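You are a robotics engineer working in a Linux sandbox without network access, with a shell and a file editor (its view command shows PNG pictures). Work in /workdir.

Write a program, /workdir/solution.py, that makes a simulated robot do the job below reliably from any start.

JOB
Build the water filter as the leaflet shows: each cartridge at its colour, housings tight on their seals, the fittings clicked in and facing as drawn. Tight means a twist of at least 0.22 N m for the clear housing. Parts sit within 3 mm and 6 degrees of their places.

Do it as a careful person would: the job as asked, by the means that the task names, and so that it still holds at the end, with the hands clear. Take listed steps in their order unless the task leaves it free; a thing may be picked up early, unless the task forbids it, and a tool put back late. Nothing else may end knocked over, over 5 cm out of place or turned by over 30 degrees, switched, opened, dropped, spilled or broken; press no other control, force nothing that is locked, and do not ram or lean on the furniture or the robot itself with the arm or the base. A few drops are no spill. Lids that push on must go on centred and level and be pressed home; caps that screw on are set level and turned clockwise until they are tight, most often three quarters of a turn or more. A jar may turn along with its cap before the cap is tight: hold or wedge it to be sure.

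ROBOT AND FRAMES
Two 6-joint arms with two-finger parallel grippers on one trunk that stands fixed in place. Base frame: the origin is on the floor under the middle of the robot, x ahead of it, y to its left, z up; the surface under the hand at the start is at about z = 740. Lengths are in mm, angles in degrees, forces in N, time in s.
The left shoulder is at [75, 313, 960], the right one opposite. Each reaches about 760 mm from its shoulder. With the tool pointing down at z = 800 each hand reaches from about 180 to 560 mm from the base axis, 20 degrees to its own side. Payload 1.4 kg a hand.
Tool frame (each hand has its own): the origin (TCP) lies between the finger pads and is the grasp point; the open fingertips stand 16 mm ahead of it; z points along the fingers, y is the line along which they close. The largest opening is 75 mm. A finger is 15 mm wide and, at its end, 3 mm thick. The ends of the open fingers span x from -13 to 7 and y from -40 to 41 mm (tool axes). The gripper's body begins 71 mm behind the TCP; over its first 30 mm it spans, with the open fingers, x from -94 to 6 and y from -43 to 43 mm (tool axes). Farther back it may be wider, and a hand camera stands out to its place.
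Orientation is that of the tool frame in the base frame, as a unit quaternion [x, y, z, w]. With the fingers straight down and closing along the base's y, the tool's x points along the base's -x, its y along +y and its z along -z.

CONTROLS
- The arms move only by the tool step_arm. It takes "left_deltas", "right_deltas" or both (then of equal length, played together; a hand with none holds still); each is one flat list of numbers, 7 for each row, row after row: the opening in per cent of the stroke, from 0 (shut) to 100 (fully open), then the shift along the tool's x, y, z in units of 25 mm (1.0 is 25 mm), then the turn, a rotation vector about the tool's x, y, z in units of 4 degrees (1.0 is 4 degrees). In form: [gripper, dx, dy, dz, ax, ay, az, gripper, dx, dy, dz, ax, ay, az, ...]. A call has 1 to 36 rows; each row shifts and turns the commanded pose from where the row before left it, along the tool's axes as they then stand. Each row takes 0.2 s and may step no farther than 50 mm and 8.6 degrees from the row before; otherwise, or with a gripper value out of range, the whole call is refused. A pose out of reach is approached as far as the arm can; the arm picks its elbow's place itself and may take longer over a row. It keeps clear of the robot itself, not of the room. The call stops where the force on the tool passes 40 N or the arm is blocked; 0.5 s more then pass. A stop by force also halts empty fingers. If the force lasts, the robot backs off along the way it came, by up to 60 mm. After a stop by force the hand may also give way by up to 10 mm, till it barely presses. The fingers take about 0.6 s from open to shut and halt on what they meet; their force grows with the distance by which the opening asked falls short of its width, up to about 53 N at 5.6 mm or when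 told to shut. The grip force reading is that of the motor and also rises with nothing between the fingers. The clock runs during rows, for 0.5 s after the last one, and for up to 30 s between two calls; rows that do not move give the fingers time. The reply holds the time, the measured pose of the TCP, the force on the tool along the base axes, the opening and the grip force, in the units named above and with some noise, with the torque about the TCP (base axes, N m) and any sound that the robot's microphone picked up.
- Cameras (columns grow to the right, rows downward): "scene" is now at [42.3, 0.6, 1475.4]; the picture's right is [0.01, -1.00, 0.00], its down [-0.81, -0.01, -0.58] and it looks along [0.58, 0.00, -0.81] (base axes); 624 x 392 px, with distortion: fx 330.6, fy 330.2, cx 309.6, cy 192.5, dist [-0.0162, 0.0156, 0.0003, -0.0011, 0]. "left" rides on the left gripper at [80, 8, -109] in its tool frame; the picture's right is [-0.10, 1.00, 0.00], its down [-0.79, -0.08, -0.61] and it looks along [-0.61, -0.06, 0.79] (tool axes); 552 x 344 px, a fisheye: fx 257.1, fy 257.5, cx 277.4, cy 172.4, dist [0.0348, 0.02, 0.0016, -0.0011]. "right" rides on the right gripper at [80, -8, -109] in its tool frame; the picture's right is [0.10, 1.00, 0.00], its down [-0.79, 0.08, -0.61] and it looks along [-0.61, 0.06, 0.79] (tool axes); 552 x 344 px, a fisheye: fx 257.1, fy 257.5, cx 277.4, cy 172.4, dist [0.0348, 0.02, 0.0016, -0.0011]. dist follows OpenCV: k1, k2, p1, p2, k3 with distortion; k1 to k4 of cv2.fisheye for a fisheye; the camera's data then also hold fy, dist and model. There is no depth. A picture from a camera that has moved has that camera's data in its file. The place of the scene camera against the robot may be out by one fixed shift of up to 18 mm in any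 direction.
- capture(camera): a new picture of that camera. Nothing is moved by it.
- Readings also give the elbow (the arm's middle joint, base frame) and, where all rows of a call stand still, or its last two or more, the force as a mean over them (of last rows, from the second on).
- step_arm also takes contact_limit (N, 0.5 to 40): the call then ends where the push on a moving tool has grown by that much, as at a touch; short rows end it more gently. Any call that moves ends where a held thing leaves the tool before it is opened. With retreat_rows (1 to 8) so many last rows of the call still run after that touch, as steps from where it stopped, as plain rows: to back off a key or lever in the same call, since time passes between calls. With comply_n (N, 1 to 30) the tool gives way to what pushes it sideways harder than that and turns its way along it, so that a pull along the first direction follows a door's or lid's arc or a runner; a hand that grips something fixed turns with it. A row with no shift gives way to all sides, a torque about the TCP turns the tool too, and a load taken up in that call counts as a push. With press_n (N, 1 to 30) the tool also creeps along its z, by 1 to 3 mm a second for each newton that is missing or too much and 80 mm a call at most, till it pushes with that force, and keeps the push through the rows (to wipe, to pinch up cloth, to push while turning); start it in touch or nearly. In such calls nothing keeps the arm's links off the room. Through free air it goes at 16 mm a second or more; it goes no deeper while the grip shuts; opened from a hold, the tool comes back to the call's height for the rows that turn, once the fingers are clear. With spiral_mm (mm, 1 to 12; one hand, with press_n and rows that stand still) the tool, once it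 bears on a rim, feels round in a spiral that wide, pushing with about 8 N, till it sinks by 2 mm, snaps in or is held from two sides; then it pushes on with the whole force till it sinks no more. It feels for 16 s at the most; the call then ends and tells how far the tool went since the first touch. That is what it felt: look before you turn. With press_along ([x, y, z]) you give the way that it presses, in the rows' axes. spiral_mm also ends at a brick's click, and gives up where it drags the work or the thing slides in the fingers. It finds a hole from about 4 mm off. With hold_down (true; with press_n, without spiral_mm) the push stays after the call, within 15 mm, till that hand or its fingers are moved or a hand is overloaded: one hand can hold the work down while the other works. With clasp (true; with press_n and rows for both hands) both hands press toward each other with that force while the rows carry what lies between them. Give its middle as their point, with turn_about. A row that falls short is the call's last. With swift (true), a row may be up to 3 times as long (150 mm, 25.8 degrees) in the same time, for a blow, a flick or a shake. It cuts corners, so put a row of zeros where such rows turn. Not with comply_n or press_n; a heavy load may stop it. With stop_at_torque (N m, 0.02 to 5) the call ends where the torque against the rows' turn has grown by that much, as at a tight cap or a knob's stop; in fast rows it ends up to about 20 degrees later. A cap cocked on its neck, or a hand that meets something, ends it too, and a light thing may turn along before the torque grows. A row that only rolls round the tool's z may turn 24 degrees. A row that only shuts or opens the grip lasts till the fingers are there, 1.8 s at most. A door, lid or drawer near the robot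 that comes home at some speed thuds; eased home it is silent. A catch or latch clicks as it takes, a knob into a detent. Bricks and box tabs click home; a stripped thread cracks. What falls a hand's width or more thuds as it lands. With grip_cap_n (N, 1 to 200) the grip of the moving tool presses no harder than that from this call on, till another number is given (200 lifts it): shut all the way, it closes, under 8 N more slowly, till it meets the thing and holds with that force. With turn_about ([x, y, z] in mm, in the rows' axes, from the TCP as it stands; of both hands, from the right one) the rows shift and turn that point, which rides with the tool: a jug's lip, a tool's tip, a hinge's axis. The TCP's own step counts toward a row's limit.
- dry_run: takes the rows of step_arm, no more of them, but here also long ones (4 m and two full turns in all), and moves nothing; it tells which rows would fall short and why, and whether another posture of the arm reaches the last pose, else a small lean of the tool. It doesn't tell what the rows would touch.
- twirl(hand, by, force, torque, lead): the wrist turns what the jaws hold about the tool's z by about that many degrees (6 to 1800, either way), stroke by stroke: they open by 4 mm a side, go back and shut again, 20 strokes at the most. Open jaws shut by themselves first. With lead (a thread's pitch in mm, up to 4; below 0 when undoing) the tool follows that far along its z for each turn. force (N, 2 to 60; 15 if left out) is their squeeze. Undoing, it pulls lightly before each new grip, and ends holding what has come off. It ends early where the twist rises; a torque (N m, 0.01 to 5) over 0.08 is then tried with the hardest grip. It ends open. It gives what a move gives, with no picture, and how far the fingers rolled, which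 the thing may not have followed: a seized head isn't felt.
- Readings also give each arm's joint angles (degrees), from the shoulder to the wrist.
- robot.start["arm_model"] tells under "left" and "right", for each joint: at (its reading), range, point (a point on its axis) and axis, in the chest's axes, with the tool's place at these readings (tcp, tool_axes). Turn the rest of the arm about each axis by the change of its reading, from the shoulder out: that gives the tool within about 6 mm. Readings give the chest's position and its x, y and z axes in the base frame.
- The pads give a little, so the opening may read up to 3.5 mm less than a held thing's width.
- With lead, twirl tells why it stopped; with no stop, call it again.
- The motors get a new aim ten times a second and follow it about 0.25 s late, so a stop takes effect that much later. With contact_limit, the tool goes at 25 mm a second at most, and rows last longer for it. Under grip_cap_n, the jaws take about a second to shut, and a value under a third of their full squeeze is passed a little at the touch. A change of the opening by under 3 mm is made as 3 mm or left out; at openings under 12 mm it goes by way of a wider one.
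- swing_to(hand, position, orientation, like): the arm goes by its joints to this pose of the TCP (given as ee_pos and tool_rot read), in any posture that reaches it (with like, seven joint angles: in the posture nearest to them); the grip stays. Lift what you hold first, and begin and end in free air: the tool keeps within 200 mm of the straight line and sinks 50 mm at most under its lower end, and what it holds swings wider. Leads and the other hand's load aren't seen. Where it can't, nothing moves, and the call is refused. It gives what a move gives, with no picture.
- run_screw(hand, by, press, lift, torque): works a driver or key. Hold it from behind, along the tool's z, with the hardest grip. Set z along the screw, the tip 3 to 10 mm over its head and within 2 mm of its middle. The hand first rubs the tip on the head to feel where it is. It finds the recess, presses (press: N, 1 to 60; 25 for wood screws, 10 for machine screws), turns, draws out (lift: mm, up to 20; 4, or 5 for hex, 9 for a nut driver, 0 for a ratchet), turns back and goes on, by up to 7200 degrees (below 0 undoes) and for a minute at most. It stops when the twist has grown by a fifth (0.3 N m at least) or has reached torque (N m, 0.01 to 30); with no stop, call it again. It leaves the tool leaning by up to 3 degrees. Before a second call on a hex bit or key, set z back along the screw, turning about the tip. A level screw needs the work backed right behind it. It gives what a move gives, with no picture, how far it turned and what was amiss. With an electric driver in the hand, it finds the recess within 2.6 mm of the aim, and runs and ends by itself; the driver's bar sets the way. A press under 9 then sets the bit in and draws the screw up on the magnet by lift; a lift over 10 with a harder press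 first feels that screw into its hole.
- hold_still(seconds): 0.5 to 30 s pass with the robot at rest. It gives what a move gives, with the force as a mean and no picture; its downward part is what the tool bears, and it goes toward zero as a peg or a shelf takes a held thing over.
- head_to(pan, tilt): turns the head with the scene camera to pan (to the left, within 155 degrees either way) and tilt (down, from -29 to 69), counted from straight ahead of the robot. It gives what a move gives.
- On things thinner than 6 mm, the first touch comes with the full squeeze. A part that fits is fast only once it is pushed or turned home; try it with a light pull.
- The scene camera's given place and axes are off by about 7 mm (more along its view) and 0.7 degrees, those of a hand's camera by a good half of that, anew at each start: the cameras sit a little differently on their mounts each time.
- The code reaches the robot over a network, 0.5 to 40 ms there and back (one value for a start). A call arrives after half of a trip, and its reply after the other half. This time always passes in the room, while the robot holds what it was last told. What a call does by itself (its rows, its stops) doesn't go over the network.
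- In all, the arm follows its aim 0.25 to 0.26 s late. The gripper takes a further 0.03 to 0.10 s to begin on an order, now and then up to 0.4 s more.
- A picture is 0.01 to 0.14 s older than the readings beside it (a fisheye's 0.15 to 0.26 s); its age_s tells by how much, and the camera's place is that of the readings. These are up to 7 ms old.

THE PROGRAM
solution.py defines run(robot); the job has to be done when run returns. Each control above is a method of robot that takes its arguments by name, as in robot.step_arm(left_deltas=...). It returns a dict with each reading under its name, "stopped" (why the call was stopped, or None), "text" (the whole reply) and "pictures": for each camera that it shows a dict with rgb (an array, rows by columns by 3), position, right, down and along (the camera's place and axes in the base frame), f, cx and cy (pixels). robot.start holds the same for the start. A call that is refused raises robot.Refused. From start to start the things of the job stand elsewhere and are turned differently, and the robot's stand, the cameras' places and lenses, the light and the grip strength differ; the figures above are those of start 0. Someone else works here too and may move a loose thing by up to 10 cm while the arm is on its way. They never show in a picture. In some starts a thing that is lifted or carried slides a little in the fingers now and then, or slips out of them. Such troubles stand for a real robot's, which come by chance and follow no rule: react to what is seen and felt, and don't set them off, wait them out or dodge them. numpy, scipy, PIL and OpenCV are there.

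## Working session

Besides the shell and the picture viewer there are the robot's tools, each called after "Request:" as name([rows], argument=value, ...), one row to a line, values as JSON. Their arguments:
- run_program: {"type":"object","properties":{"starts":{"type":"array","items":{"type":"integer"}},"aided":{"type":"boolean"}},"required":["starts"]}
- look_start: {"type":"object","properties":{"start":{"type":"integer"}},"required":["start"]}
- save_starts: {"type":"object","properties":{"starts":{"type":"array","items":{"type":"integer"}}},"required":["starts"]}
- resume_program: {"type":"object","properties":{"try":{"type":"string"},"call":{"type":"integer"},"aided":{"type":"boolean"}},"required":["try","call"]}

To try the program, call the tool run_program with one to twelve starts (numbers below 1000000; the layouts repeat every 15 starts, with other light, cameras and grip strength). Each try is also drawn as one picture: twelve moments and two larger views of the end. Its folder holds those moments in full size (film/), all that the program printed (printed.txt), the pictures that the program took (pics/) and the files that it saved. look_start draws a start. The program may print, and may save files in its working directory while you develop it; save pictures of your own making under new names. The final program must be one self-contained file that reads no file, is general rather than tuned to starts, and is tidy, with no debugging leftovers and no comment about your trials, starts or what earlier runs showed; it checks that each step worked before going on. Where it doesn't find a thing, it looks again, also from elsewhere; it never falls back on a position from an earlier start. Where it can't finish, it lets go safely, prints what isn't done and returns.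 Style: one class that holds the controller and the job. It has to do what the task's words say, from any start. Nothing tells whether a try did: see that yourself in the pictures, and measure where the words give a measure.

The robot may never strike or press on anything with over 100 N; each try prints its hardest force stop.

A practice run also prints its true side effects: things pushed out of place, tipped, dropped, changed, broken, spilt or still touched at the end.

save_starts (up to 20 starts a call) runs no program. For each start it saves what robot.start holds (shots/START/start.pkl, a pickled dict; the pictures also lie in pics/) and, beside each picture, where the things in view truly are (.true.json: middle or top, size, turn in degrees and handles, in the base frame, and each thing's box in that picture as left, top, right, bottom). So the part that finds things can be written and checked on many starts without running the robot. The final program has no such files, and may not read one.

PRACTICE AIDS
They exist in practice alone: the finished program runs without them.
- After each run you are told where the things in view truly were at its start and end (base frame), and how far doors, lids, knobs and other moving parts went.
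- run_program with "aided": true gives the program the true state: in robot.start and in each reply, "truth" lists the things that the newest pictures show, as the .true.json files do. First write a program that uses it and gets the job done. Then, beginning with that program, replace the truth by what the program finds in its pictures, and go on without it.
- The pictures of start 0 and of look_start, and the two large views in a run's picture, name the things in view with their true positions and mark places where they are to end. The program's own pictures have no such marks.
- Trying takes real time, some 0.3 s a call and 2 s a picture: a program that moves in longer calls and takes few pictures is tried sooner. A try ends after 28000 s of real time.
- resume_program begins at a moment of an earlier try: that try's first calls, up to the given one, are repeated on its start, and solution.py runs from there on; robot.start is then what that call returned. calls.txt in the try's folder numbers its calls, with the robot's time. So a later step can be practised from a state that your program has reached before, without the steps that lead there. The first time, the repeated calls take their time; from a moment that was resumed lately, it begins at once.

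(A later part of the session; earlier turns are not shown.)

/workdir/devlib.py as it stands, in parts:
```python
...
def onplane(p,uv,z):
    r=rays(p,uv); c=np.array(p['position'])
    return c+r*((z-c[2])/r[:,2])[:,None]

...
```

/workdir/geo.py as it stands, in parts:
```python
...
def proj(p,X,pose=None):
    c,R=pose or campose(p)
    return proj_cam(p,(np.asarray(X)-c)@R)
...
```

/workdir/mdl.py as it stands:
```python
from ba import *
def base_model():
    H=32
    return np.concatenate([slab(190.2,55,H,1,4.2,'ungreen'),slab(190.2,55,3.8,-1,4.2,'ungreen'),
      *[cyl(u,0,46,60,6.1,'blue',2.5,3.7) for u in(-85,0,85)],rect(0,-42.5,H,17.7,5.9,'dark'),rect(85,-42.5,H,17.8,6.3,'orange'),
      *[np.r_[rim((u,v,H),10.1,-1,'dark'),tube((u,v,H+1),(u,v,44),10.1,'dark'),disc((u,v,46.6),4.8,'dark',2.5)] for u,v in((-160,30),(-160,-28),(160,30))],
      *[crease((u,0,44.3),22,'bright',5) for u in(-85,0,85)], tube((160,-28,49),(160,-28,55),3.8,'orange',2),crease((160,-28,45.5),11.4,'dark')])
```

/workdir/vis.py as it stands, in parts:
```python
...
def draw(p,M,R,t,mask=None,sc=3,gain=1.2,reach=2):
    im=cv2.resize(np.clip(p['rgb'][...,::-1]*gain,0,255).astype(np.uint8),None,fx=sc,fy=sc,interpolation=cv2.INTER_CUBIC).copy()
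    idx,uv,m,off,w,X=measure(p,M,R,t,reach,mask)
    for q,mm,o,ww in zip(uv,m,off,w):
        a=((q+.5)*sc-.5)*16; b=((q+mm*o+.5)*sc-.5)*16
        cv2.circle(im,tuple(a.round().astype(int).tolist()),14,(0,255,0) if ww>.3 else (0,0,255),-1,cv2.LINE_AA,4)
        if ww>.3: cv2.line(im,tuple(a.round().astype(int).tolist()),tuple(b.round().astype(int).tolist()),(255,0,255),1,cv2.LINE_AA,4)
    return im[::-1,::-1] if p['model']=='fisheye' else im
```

View /workdir/tmp/a.png

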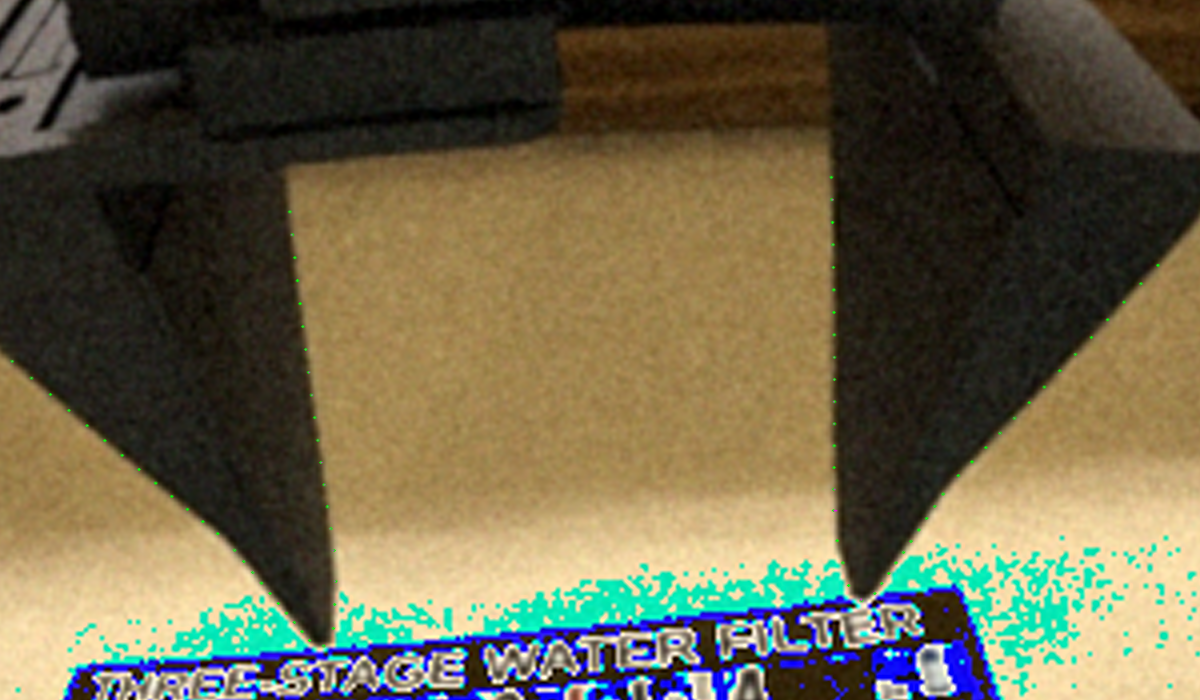

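```bash
cd /workdir; sed -i "s/p\['rgb'\]\[...,::-1\]\*gain/p['rgb'][...,::-1]*float(gain)/" vis.py; cat > t8.py <<'EOF'
from mdl import *
L=pickle.load(open('runs/008_start5/log.pkl','rb')); T={t['name']:t for t in L['start']['truth']}
def crops(name,h,size,n):
    c=np.array(T[name]['centre']); out=[]
    for i,e in enumerate(L['log']):
        if e['cam']!=h or e['tag']!=h[0]: continue
        p=e['pic']; uv=proj(p,c); d=np.linalg.norm(c-p['position'])
        if 30<uv[0]<520 and 15<uv[1]<190: out.append((d,i,uv))
    out.sort(key=lambda r:r[0]); ims=[]
    for d,i,uv in out[:n]:
        r=int(size/d*257); im=cv2.getRectSubPix(L['log'][i]['pic']['rgb'][...,::-1].copy(),(2*r,2*r),tuple(uv))[::-1,::-1]
        im=cv2.resize((255*(im/255.)**.75).astype(np.uint8),(320,320),interpolation=cv2.INTER_CUBIC); cv2.putText(im,str(i),(3,14),0,.5,(0,255,255)); ims.append(im)
    while len(ims)<n: ims.append(np.zeros((320,320,3),np.uint8))
    return np.hstack(ims)
cv2.imwrite('tmp/a.png',np.vstack([crops('inlet elbow','left',40,5),crops('pressure gauge','left',50,5),crops('tap wheel','right',40,5),crops('swan-neck spout','right',95,5),crops('clear housing','right',90,5)]))
EOF
python3 t8.py
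```

```text
(no output)
```

View /workdir/tmp/a.png

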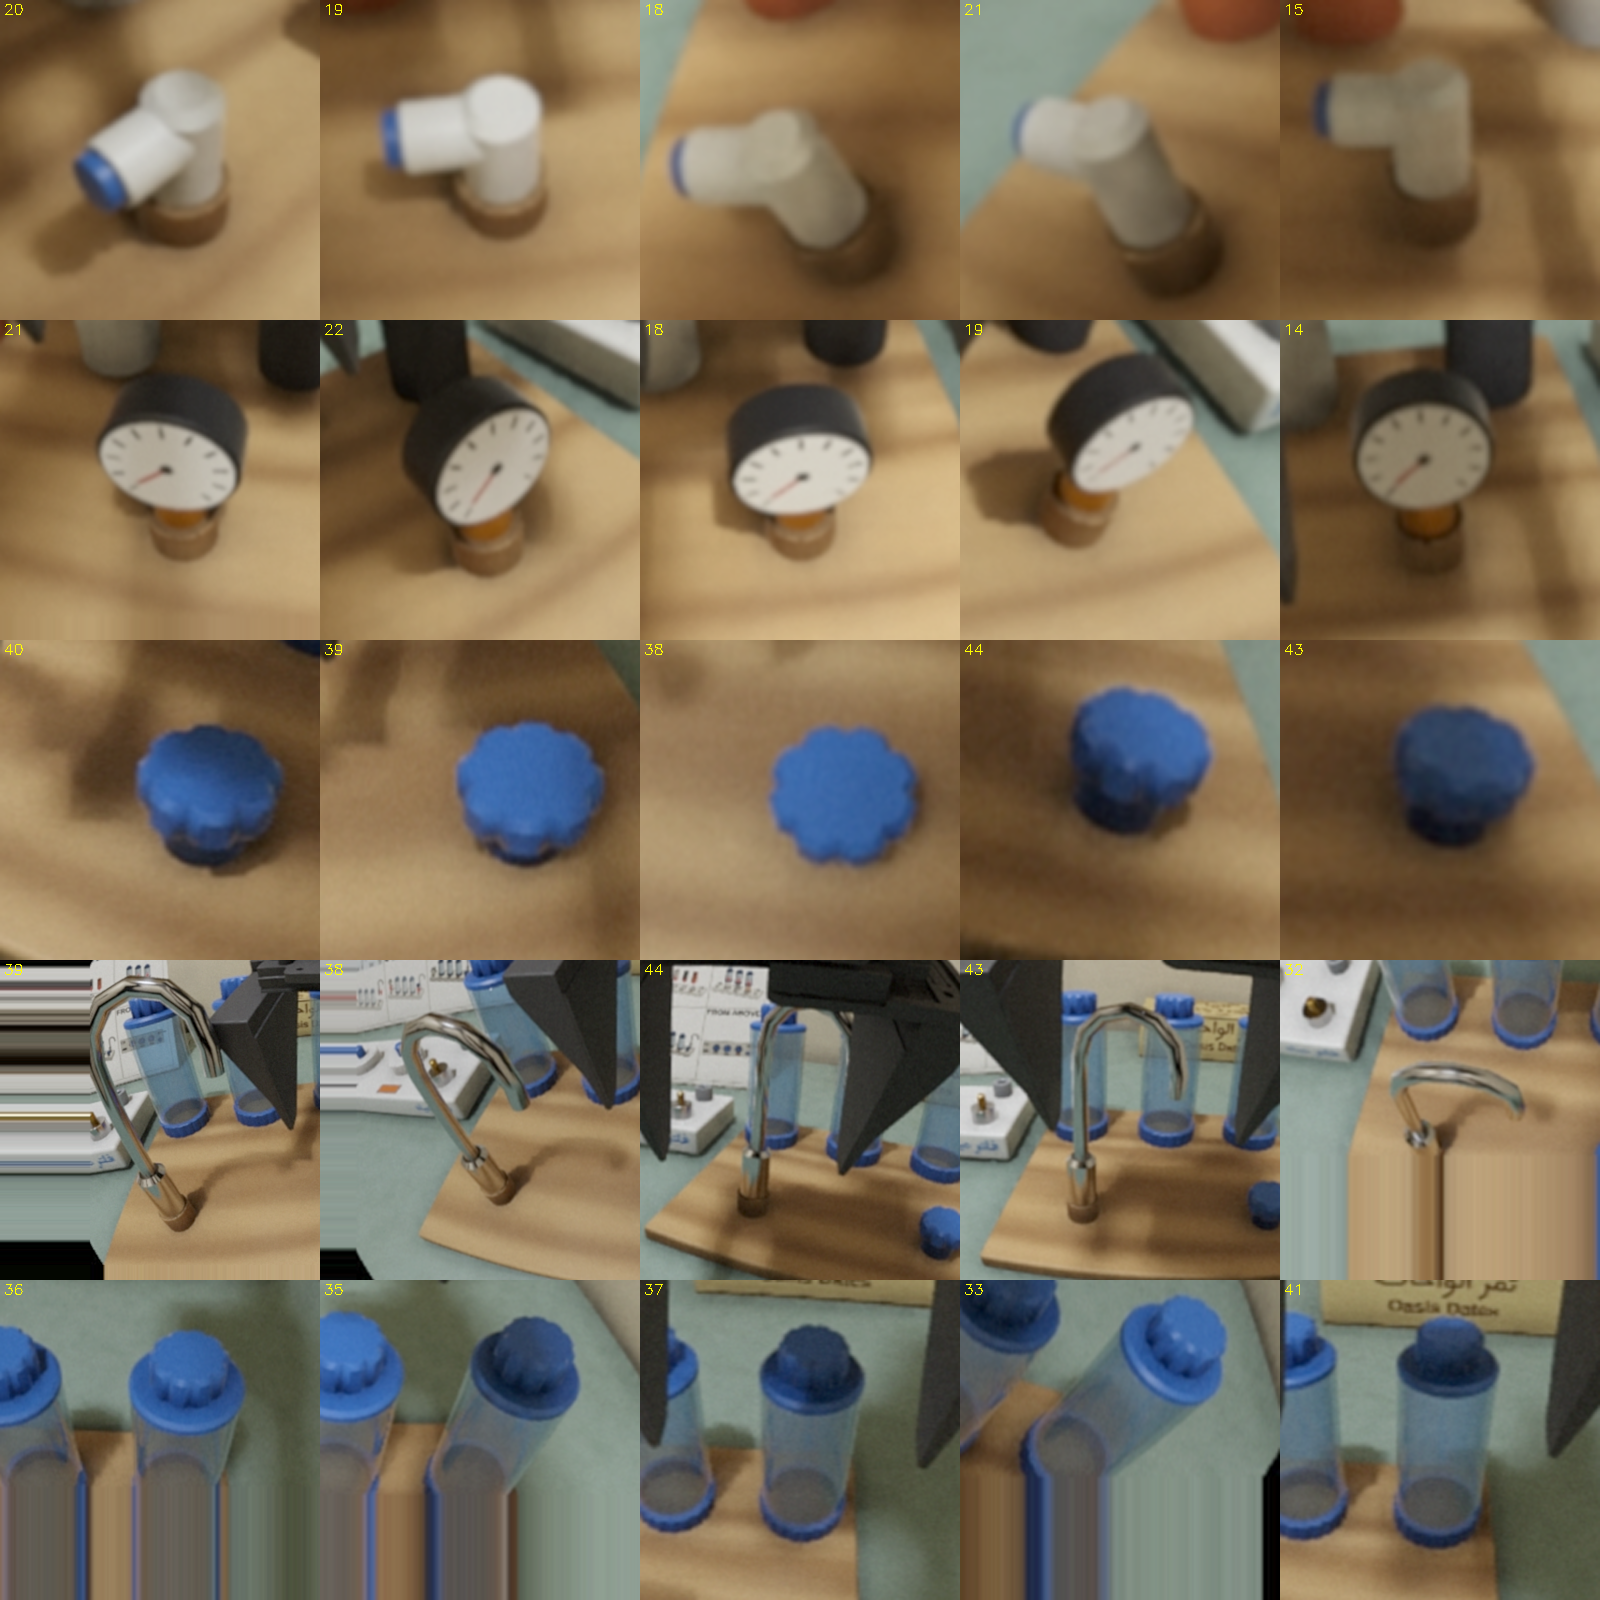

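```bash
cd /workdir; ls; ls runs; wc -l *.py; cat devlib.py kin.py dev2.py geo.py
```

```text
__pycache__
ba.py
dev2.py
devlib.py
geo.py
kin.py
mdl.py
mont.py
pics
runs
shots
solution.py
start0
t1.py
t2.py
t3.py
t4.py
t5.py
t6.py
t7.py
t8.py
tmp
vis.py
002_start3
003_start0
004_start0
005_start0
005_start3
005_start4
006_start0
006_start3
007_start0
007_start3
008_start5
   30 ba.py
   41 dev2.py
   52 devlib.py
   33 geo.py
   32 kin.py
    7 mdl.py
   15 mont.py
   34 solution.py
   25 t1.py
   31 t2.py
   13 t3.py
    6 t4.py
   37 t5.py
   16 t6.py
   57 t7.py
   15 t8.py
  135 vis.py
  579 total
import numpy as np, cv2, pickle, json
from scipy.spatial.transform import Rotation as Rot
def rays(p, uv):
    uv=np.asarray(uv,float).reshape(-1,1,2)
    K=np.array([[p['f'],0,p['cx']],[0,p['fy'],p['cy']],[0,0,1]])
    d=np.asarray(p['dist'],float)
    n=(cv2.fisheye.undistortPoints(uv,K,d) if p['model']=='fisheye' else cv2.undistortPoints(uv,K,d)).reshape(-1,2)
    A=np.array([p['right'],p['down'],p['along']])
    r=np.c_[n,np.ones(len(n))]@A
    return r/np.linalg.norm(r,axis=1)[:,None]
def onplane(p,uv,z):
    r=rays(p,uv); c=np.array(p['position'])
    return c+r*((z-c[2])/r[:,2])[:,None]

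DOWN=np.array([[-1.,0,0],[0,1,0],[0,0,-1]])
def rz(a): return Rot.from_euler('z',a,degrees=True).as_matrix()
def ry(a): return Rot.from_euler('y',a,degrees=True).as_matrix()
def rx(a): return Rot.from_euler('x',a,degrees=True).as_matrix()
def tool(yaw=0,pitch=0,roll=0):
    "pitch>0: fingers lean forward"
    return rz(yaw)@ry(-pitch)@rx(roll)@DOWN
class Dev:
    def __init__(s,robot):
        s.r=robot; s.last=robot.start; s.grip={'left':100,'right':100}; s.log=[]; s.n=0
    def pose(s,h):
        return np.array(s.last[h+'_ee_pos']),Rot.from_quat(s.last[h+'_tool_rot']).as_matrix()
    def rows(s,h,p,R,step=30,astep=6):
        p0,R0=s.pose(h); p=np.array(p,float)
        w=Rot.from_matrix(R0.T@R).as_rotvec()
        n=max(1,int(np.ceil(max(np.linalg.norm(p-p0)/step,np.degrees(np.linalg.norm(w))/astep))))
        out=[]
        for i in range(n):
            Ri=R0@Rot.from_rotvec(w*i/n).as_matrix()
            out.append([s.grip[h],*(Ri.T@(p-p0)/n/25),*(np.degrees(w)/n/4)])
        return out
    def step(s,h,rows,**k):
        for i in range(0,len(rows),36):
            s.last=s.r.step_arm(**{h+'_deltas':[float(x) for r in rows[i:i+36] for x in r]},**k)
            if s.last['stopped']: print('STOP',s.last['stopped']); break
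        return s.last
    def move(s,h,p,R,fix=1,**k):
        s.step(h,s.rows(h,p,R)+[[s.grip[h],0,0,0,0,0,0]],**k)
        for i in range(fix):
            s.step(h,s.rows(h,p,R)+[[s.grip[h],0,0,0,0,0,0]],**k)
    def snap(s,h,tag=''):
        r=s.r.capture(camera=h); p=r['pictures'][h]
        s.log.append(dict(tag=tag,cam=h,pic=p,state={k:v for k,v in s.last.items() if k not in('pictures','text')},truth=r.get('truth')))
        cv2.imwrite(f'x{s.n:03d}_{tag}.png',p['rgb'][...,::-1]); s.n+=1
        pass
        return p
    def save(s):
        pickle.dump(dict(log=s.log,start=s.r.start),open('log.pkl','wb'))
import numpy as np, pickle
from scipy.spatial.transform import Rotation as Rot
from scipy.optimize import least_squares
from devlib import *
J=[0,1,3,4,5,6]
def rod(a,t):
    K=np.array([[0,-a[2],a[1]],[a[2],0,-a[0]],[-a[1],a[0],0]])
    return np.eye(3)+np.sin(t)*K+(1-np.cos(t))*K@K
class Kin:
    def __init__(s,start,h):
        m=start['arm_model'][h]
        s.at=np.array(m['at'])[J]; s.rng=np.array(m['range'])[J]
        s.pt=np.array(m['point'])[J]+start['chest position']; s.ax=np.array(m['axis'])[J]; s.ax/=np.linalg.norm(s.ax,axis=1)[:,None]
        s.tcp=np.array(m['tcp'])+start['chest position']; s.R0=Rot.from_matrix(np.array(m['tool_axes']).T).as_matrix()
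    def fk(s,q,full=False):
        R=np.eye(3); t=np.zeros(3); P=[];A=[]
        for i in range(6):
            P.append(R@s.pt[i]+t); A.append(R@s.ax[i])
            Ri=rod(s.ax[i],np.radians(q[i]-s.at[i]))
            t=t+R@(s.pt[i]-Ri@s.pt[i]); R=R@Ri
        if full: return R@s.tcp+t,R@s.R0,np.array(P),np.array(A)
        return R@s.tcp+t,R@s.R0
    def ik(s,p,R,q=None,it=60):
        q=np.array([0,35,70,40,90,0.]) if q is None else np.array(q,float)
        for _ in range(it):
            p0,R0,P,A=s.fk(q,True)
            e=np.r_[p-p0,200*Rot.from_matrix(R@R0.T).as_rotvec()]
            if np.linalg.norm(e)<0.02: break
            Jm=np.c_[np.cross(A,p0-P),200*A].T
            dq=np.degrees(np.linalg.solve(Jm.T@Jm+25*np.eye(6),Jm.T@e))
            q=np.clip(q+dq*min(1,20/np.abs(dq).max()),s.rng[:,0],s.rng[:,1])
        return q,np.linalg.norm(e)
from kin import *
import cv2
class Dev2:
    "tracks the commanded pose"
    def __init__(s,robot):
        s.r=robot; s.last=robot.start; s.grip={'left':100,'right':100}; s.log=[]; s.n=0; s.rec=[]
        s.K={h:Kin(robot.start,h) for h in s.grip}
        s.cmd={h:(s.K[h].tcp.copy(),s.K[h].R0.copy()) for h in s.grip}
        s.f=open('out.txt','w')
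    def say(s,*a):
        with np.printoptions(suppress=True,precision=2,linewidth=220): print(*a,file=s.f,flush=True)
    def q(s,h): return np.array(s.last[h+'_joint angles'])[J]
    def pose(s,h): return np.array(s.last[h+'_ee_pos']),Rot.from_quat(s.last[h+'_tool_rot']).as_matrix()
    def rows(s,h,poses):
        out=[]; p0,R0=s.cmd[h]
        for p,R in poses:
            out.append([s.grip[h],*(R0.T@(p-p0)/25),*(np.degrees(Rot.from_matrix(R0.T@R).as_rotvec())/4)]); p0,R0=p,R
        s.cmd[h]=(p0,R0); return out
    def line(s,h,p,R,step=30,astep=6):
        p0,R0=s.cmd[h]; p=np.array(p,float); w=Rot.from_matrix(R0.T@R).as_rotvec()
        n=max(1,int(np.ceil(max(np.linalg.norm(p-p0)/step,np.degrees(np.linalg.norm(w))/astep))))
        return [(p0+(p-p0)*i/n,R0@Rot.from_rotvec(w*i/n).as_matrix()) for i in range(1,n+1)]
    def play(s,h,poses,rest=0,**k):
        rows=s.rows(h,poses)+[[s.grip[h],0,0,0,0,0,0]]*rest
        for i in range(0,len(rows),36):
            s.last=s.r.step_arm(**{h+'_deltas':[float(x) for r in rows[i:i+36] for x in r]},**k)
            if s.last['stopped']: s.say('STOP',s.last['stopped']); break
        return s.last
    def move(s,h,p,R,rest=0,step=30,**k): return s.play(h,s.line(h,p,R,step),rest,**k)
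    def lag(s,h):
        q=s.q(h); qc,e=s.K[h].ik(*s.cmd[h],q); return qc-q
    def tau(s,h):
        p,R,P,A=s.K[h].fk(s.q(h),True); F=np.array(s.last.get(h+'_mean force',s.last[h+'_wrist_force'])); T=np.array(s.last[h+'_wrist_torque'])
        return np.cross(A,p-P)@F/1000+A@T
    def snap(s,h,tag=''):
        r=s.r.capture(camera=h); p=r['pictures'][h]
        s.log.append(dict(tag=tag,cam=h,pic=p,state={k:v for k,v in s.last.items() if k not in('pictures','text')},truth=r.get('truth')))
        cv2.imwrite(f'x{s.n:03d}_{tag}.png',p['rgb'][...,::-1]); s.n+=1
        return p
    def save(s):
        pickle.dump(dict(log=s.log,start=s.r.start,rec=s.rec),open('log.pkl','wb'))
import numpy as np, cv2, pickle
from scipy.spatial.transform import Rotation as Rot
from scipy.optimize import least_squares
from scipy import ndimage
from devlib import *
def proj_cam(p,X):
    X=np.asarray(X,float); d=p['dist']
    if p['model']=='fisheye':
        r=np.hypot(X[...,0],X[...,1])+1e-12; t=np.arctan2(r,X[...,2]); t2=t*t
        k=t*(1+t2*(d[0]+t2*(d[1]+t2*(d[2]+t2*d[3]))))/r
        x,y=X[...,0]*k,X[...,1]*k
    else:
        a,b=X[...,0]/X[...,2],X[...,1]/X[...,2]; r2=a*a+b*b
        k=1+r2*(d[0]+r2*(d[1]+r2*d[4]))
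        x=a*k+2*d[2]*a*b+d[3]*(r2+2*a*a); y=b*k+d[2]*(r2+2*b*b)+2*d[3]*a*b
    return np.stack([p['f']*x+p['cx'],p['fy']*y+p['cy']],-1)
def campose(p):
    return np.array(p['position'],float),Rot.from_matrix(np.array([p['right'],p['down'],p['along']]).T).as_matrix()
def proj(p,X,pose=None):
    c,R=pose or campose(p)
    return proj_cam(p,(np.asarray(X)-c)@R)
def circ(c,r,n=48,a0=0,a1=360):
    a=np.radians(np.linspace(a0,a1,n)); return np.array(c)+r*np.c_[np.cos(a),np.sin(a),0*a]
def line(a,b,n=30): return np.linspace(a,b,n)
def overlay(p,curves,pose,sc=3,box=None,flip=True,gain=1.0):
    im=cv2.resize(np.clip(p['rgb'][...,::-1]*gain,0,255).astype(np.uint8),None,fx=sc,fy=sc,interpolation=cv2.INTER_CUBIC).copy()
    for c in curves:
        uv=(proj(p,c,pose)+0.5)*sc-0.5
        for q in uv:
            if np.all(np.abs(q)<1e4): cv2.circle(im,(int(round(q[0]*16)),int(round(q[1]*16))),12,(0,255,0),-1,cv2.LINE_AA,4)
    if flip: im=im[::-1,::-1]
    if box: im=im[box[1]*sc:box[3]*sc,box[0]*sc:box[2]*sc]
    return im
```

```bash
cd /workdir; cat vis.py ba.py mdl.py
```

```text
from geo import *
# contour table columns: P(3) T(3) N(3) r limit cue
CUES=dict(bright=(1/3,1/3,1/3),dark=(-1/3,-1/3,-1/3),blue=(-.6,0,.6),ungreen=(1.3,-1.5,.2),red=(1.0,-1.4,.4),orange=(.6,0,-.6))
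CI={k:i for i,k in enumerate(CUES)}; CM=np.array(list(CUES.values()))
UP=np.array([0,0,1.])
def unit(v): return v/(np.linalg.norm(v,axis=-1,keepdims=True)+1e-12)
def table(P,T,N,r,lim,cue,both=True):
    P=np.asarray(P,float); n=len(P)
    a=np.c_[P,np.broadcast_to(unit(np.asarray(T,float)),(n,3)),np.broadcast_to(unit(np.asarray(N,float)),(n,3)),np.full(n,r),np.full(n,lim),np.full(n,CI[cue])]
    if not both: return a
    b=a.copy(); b[:,3:6]*=-1
    return np.r_[a,b]
def spaced(a,b,gap):
    n=max(1,int(round(np.linalg.norm(np.subtract(b,a))/gap)))
    return np.asarray(a,float)+np.outer((np.arange(n)+.5)/n,np.subtract(b,a))
def around(r,gap):
    n=max(8,int(2*np.pi*r/gap)); a=(np.arange(n)+.5)*2*np.pi/n
    return np.c_[np.cos(a),np.sin(a),0*a]
def rim(c,r,side,cue,gap=3,fillet=0):
    d=around(r,gap)
    return table(np.array(c)+(r-fillet)*d-side*fillet*UP,np.cross(UP,d),d+side*UP,fillet,.72,cue)
def disc(c,r,cue,gap=3):
    d=around(r,gap)
    return table(np.array(c)+r*d,np.cross(UP,d),d,0,-2,cue,False)
def tube(a,b,r,cue,gap=3):
    return table(spaced(a,b,gap),np.subtract(b,a),UP,r,-2,cue)
def cyl(x,y,z0,z1,r,cue,gap=3,fillet=0):
    return np.r_[rim((x,y,z1),r,1,cue,gap,fillet),rim((x,y,z0),r,-1,cue,gap),tube((x,y,z0+1),(x,y,z1-1-fillet),r,cue,gap)]
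def rect(x,y,z,a,b,cue,gap=3):
    c=np.array([[x-a,y-b,z],[x+a,y-b,z],[x+a,y+b,z],[x-a,y+b,z]]);out=[]
    for i in range(4):
        p,q=c[i],c[(i+1)%4]; t=unit(q-p)
        out.append(table(spaced(p+1.5*t,q-1.5*t,gap),t,UP,0,-2,cue,False))
    return np.concatenate(out)
def slab(a,b,z,side,fillet,cue,gap=8):
    a-=fillet;b-=fillet;z-=side*fillet
    c=np.array([[-a,-b,z],[a,-b,z],[a,b,z],[-a,b,z]]);out=[]
    for i in range(4):
        p,q=c[i],c[(i+1)%4]; t=unit(q-p)
        out.append(table(spaced(p+2*t,q-2*t,gap),t,np.cross(t,UP)+side*UP,fillet,.72,cue))
    return np.concatenate(out)
def outline(p,M,R,t):
    "model M posed by (R,t) in the camera frame -> X, normal, visible"
    P=M[:,:3]@R.T+t; T=M[:,3:6]@R.T
    n=unit(np.cross(P,T))
    d=np.linalg.norm(np.cross(P,T),axis=1)
    s=np.clip(M[:,9]/np.maximum(d,1e-6),0,.9)
    toward=-unit(P-T*np.sum(P*T,1)[:,None])
    n2=n*np.sqrt(1-s*s)[:,None]+toward*s[:,None]
    X=P+M[:,9:10]*n2
    ok=np.sum(n2*(M[:,6:9]@R.T),1)>M[:,10]
    return X,n2,ok&(X[:,2]>5)
def prep(p):
    if 'raw' not in p:
        im=p['rgb'].astype(np.float32)
        p['raw']=cv2.GaussianBlur(im,(0,0),.7)
        p['log']=np.log(cv2.GaussianBlur(im,(0,0),1.0)+12)
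    return p
def pix(p,X,n,T):
    uv=proj_cam(p,X); t=unit(proj_cam(p,X+.2*T)-uv); m=np.c_[t[:,1],-t[:,0]]
    m*=np.sign(np.sum(m*(proj_cam(p,X+.2*n)-uv),1))[:,None]
    return uv,m
def profiles(im,uv,m,s):
    t=np.c_[-m[:,1],m[:,0]]; out=0
    for k in (-1.2,0,1.2):
        g=(uv+k*t)[:,None]+m[:,None]*s[None,:,None]
        out=out+cv2.remap(im,g[...,0].astype(np.float32),g[...,1].astype(np.float32),cv2.INTER_LINEAR,borderMode=cv2.BORDER_REPLICATE)/3
    return out
def edges(p,uv,m,cue,reach):
    s=np.arange(-reach-2,reach+2.01,.5); lg=profiles(p['log'],uv,m,s); raw=profiles(p['raw'],uv,m,s)
    g=np.einsum('nkc,nc->nk',lg[:,:-4]-lg[:,4:],CM[cue]); sm=s[2:-2]
    sc=np.minimum(g,.25+.15*g)*np.exp(-.5*(sm/(1.2*reach))**2)
    k=np.argmax(sc[:,2:-2],1)+2; i=np.arange(len(uv)); strength=g[i,k]
    step=raw[i,np.maximum(k-2,0)]-raw[i,np.minimum(k+6,len(s)-1)]
    h=np.einsum('nkc,nc->nk',raw[:,:-4]-raw[:,4:],unit(step))
    h2=np.where(np.abs(np.arange(len(sm))[None]-k[:,None])<=3,h,-1e9)
    j=np.clip(np.argmax(h2,1),1,len(sm)-2)
    a,b,c=h[i,j-1],h[i,j],h[i,j+1]
    peak=(b>=a)&(b>=c)&(b>0)
    off=sm[j]+.5*np.clip(.5*(a-c)/np.minimum(a-2*b+c,-1e-6),-1,1)
    return off,np.where(peak,np.clip((strength-.035)/.08,0,1),0)
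def moved(R,t,x):
    D=Rot.from_rotvec(np.radians(x[3:])).as_matrix(); return D@R,D@t+x[:3]
def inside(p,uv,mask):
    h,w=p['rgb'].shape[:2]
    ok=(uv[:,0]>4)&(uv[:,0]<w-5)&(uv[:,1]>4)&(uv[:,1]<h-5)
    if mask is not None:
        q=np.clip(np.round(uv).astype(int),0,[w-1,h-1]); ok&=~mask[q[:,1],q[:,0]]
    return ok
def measure(p,M,R,t,reach,mask=None):
    X,n,ok=outline(p,M,R,t); idx=np.flatnonzero(ok)
    uv,m=pix(p,X[idx],n[idx],M[idx,3:6]@R.T); k=inside(p,uv,mask); idx,uv,m=idx[k],uv[k],m[k]
    if len(idx)<3: return idx[:0],uv[:0],m[:0],np.zeros(0),np.zeros(0),X[:0]
    off,w=edges(p,uv,m,M[idx,11].astype(int),reach)
    return idx,uv,m,off,w,X[idx]
def jac(p,X,m):
    uv=proj_cam(p,X); G=np.stack([np.sum((proj_cam(p,X+.05*e)-uv)*m,1)/.05 for e in np.eye(3)],1)
    return np.c_[G,np.radians(np.cross(X,G))]
def refine(p,M,R,t,reaches=(8,6,4,3,2,2),mask=None,prior=(20,20,20,6,6,6)):
    for reach in reaches:
        idx,uv,m,off,w,X=measure(p,M,R,t,reach,mask)
        if len(idx)<10: return R,t,0,np.eye(6)*1e-6
        Jm=jac(p,X,m); x=np.zeros(6)
        for it in range(5):
            c=reach*(.6 if it<2 else .3)
            ww=w/(1+((off-Jm@x)/c)**2)**2
            H=Jm.T@(Jm*ww[:,None])
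            x=np.linalg.solve(H+np.diag(4/np.square(prior)),Jm.T@(ww*off))
        R,t=moved(R,t,x)
    e=off-Jm@x
    return R,t,np.sum(w*np.exp(-.5*(e/.7)**2)),H
def coarse(p,M,R,t,span=45,rolls=(-6,-3,0,3,6),mask=None,keep=4):
    lg=cv2.GaussianBlur(p['log'],(0,0),2.0); F=lg@CM.T.astype(np.float32)
    gy,gx=np.gradient(F,axis=(0,1))
    if mask is not None: gx[mask]=0; gy[mask]=0
    h,w=F.shape[:2]; g=np.arange(-span,span+1,3); sx,sy=np.meshgrid(g,g); c=[]
    for a in rolls:
        R2,t2=moved(R,t,np.array([0,0,0,0,0,a]))
        X,n,ok=outline(p,M,R2,t2); idx=np.flatnonzero(ok)[::2]
        uv,m=pix(p,X[idx],n[idx],M[idx,3:6]@R2.T); cue=M[idx,11].astype(int)
        u=np.round(uv[:,0,None,None]+sx).astype(int); v=np.round(uv[:,1,None,None]+sy).astype(int)
        ok=(u>=0)&(u<w)&(v>=0)&(v<h); u=np.clip(u,0,w-1); v=np.clip(v,0,h-1); q=cue[:,None,None]
        S=(ok*np.clip(-(gx[v,u,q]*m[:,0,None,None]+gy[v,u,q]*m[:,1,None,None])/.04,-.5,1)).sum(0)
        pk=np.argwhere(S==ndimage.maximum_filter(S,5))
        c+=[(S[i,j],a,g[j],g[i]) for i,j in pk]
    c.sort(reverse=True)
    return [moved(*moved(R,t,np.array([0,0,0,0,0,a])),np.array([0,0,0,-np.degrees(dy/p['f']),np.degrees(dx/p['f']),0])) for s,a,dx,dy in c[:keep]]
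def draw(p,M,R,t,mask=None,sc=3,gain=1.2,reach=2):
    im=cv2.resize(np.clip(p['rgb'][...,::-1]*float(gain),0,255).astype(np.uint8),None,fx=sc,fy=sc,interpolation=cv2.INTER_CUBIC).copy()
    idx,uv,m,off,w,X=measure(p,M,R,t,reach,mask)
    for q,mm,o,ww in zip(uv,m,off,w):
        a=((q+.5)*sc-.5)*16; b=((q+mm*o+.5)*sc-.5)*16
        cv2.circle(im,tuple(a.round().astype(int).tolist()),14,(0,255,0) if ww>.3 else (0,0,255),-1,cv2.LINE_AA,4)
        if ww>.3: cv2.line(im,tuple(a.round().astype(int).tolist()),tuple(b.round().astype(int).tolist()),(255,0,255),1,cv2.LINE_AA,4)
    return im[::-1,::-1] if p['model']=='fisheye' else im
from vis import *
def bundle(views,model,g,free,iters=((4,3),(3,3),(2,4)),names=None,fixpose=False):
    "views: dicts with pic,R,t,mask"
    g=np.array(g,float)
    for reach,n in iters:
      for _ in range(n):
        M=model(g); dM=[]
        for i in free:
            for e in (1e-3,-1e-3):
                g2=g.copy(); g2[i]+=e; M2=model(g2)
                if M2.shape==M.shape: dM.append((M2,e)); break
        S=np.zeros((len(free),)*2); b=np.zeros(len(free)); rms=[]
        for v in views:
            p=prep(v['pic'])
            if not fixpose: v['R'],v['t'],v['score'],_=refine(p,M,v['R'],v['t'],(reach,),v['mask'])
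            idx,uv,m,off,w,X=measure(p,M,v['R'],v['t'],reach,v['mask'])
            if len(idx)<5: continue
            A=jac(p,X,m); B=np.stack([np.sum((proj_cam(p,outline(p,M2[idx],v['R'],v['t'])[0])-uv)*m,1)/e for M2,e in dM],1)
            ww=w/(1+(off/(.45*reach))**2)**2
            if fixpose: S+=B.T@(B*ww[:,None]); b+=B.T@(ww*off)
            else:
                Hi=np.linalg.inv(A.T@(A*ww[:,None])+1e-3*np.eye(6)); AB=A.T@(B*ww[:,None])
                S+=B.T@(B*ww[:,None])-AB.T@Hi@AB; b+=B.T@(ww*off)-AB.T@Hi@(A.T@(ww*off))
            rms.append(np.sum(ww*off**2)/(np.sum(ww)+1e-9))
        g[free]+=np.clip(1.3*np.linalg.solve(S+.5*np.eye(len(free)),b),-2,2)
    print('rms',np.sqrt(np.mean(rms)).round(3),{(names[i] if names else i):round(float(g[i]),2) for i in range(len(g))})
    return g
def crease(c,r,cue,gap=3):
    d=around(r,gap)
    return table(np.array(c)+r*d,np.cross(UP,d),d-.6*UP,0,.55,cue,False)
from ba import *
def base_model():
    H=32
    return np.concatenate([slab(190.2,55,H,1,4.2,'ungreen'),slab(190.2,55,3.8,-1,4.2,'ungreen'),
      *[cyl(u,0,46,60,6.1,'blue',2.5,3.7) for u in(-85,0,85)],rect(0,-42.5,H,17.7,5.9,'dark'),rect(85,-42.5,H,17.8,6.3,'orange'),
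      *[np.r_[rim((u,v,H),10.1,-1,'dark'),tube((u,v,H+1),(u,v,44),10.1,'dark'),disc((u,v,46.6),4.8,'dark',2.5)] for u,v in((-160,30),(-160,-28),(160,30))],
      *[crease((u,0,44.3),22,'bright',5) for u in(-85,0,85)], tube((160,-28,49),(160,-28,55),3.8,'orange',2),crease((160,-28,45.5),11.4,'dark')])
```

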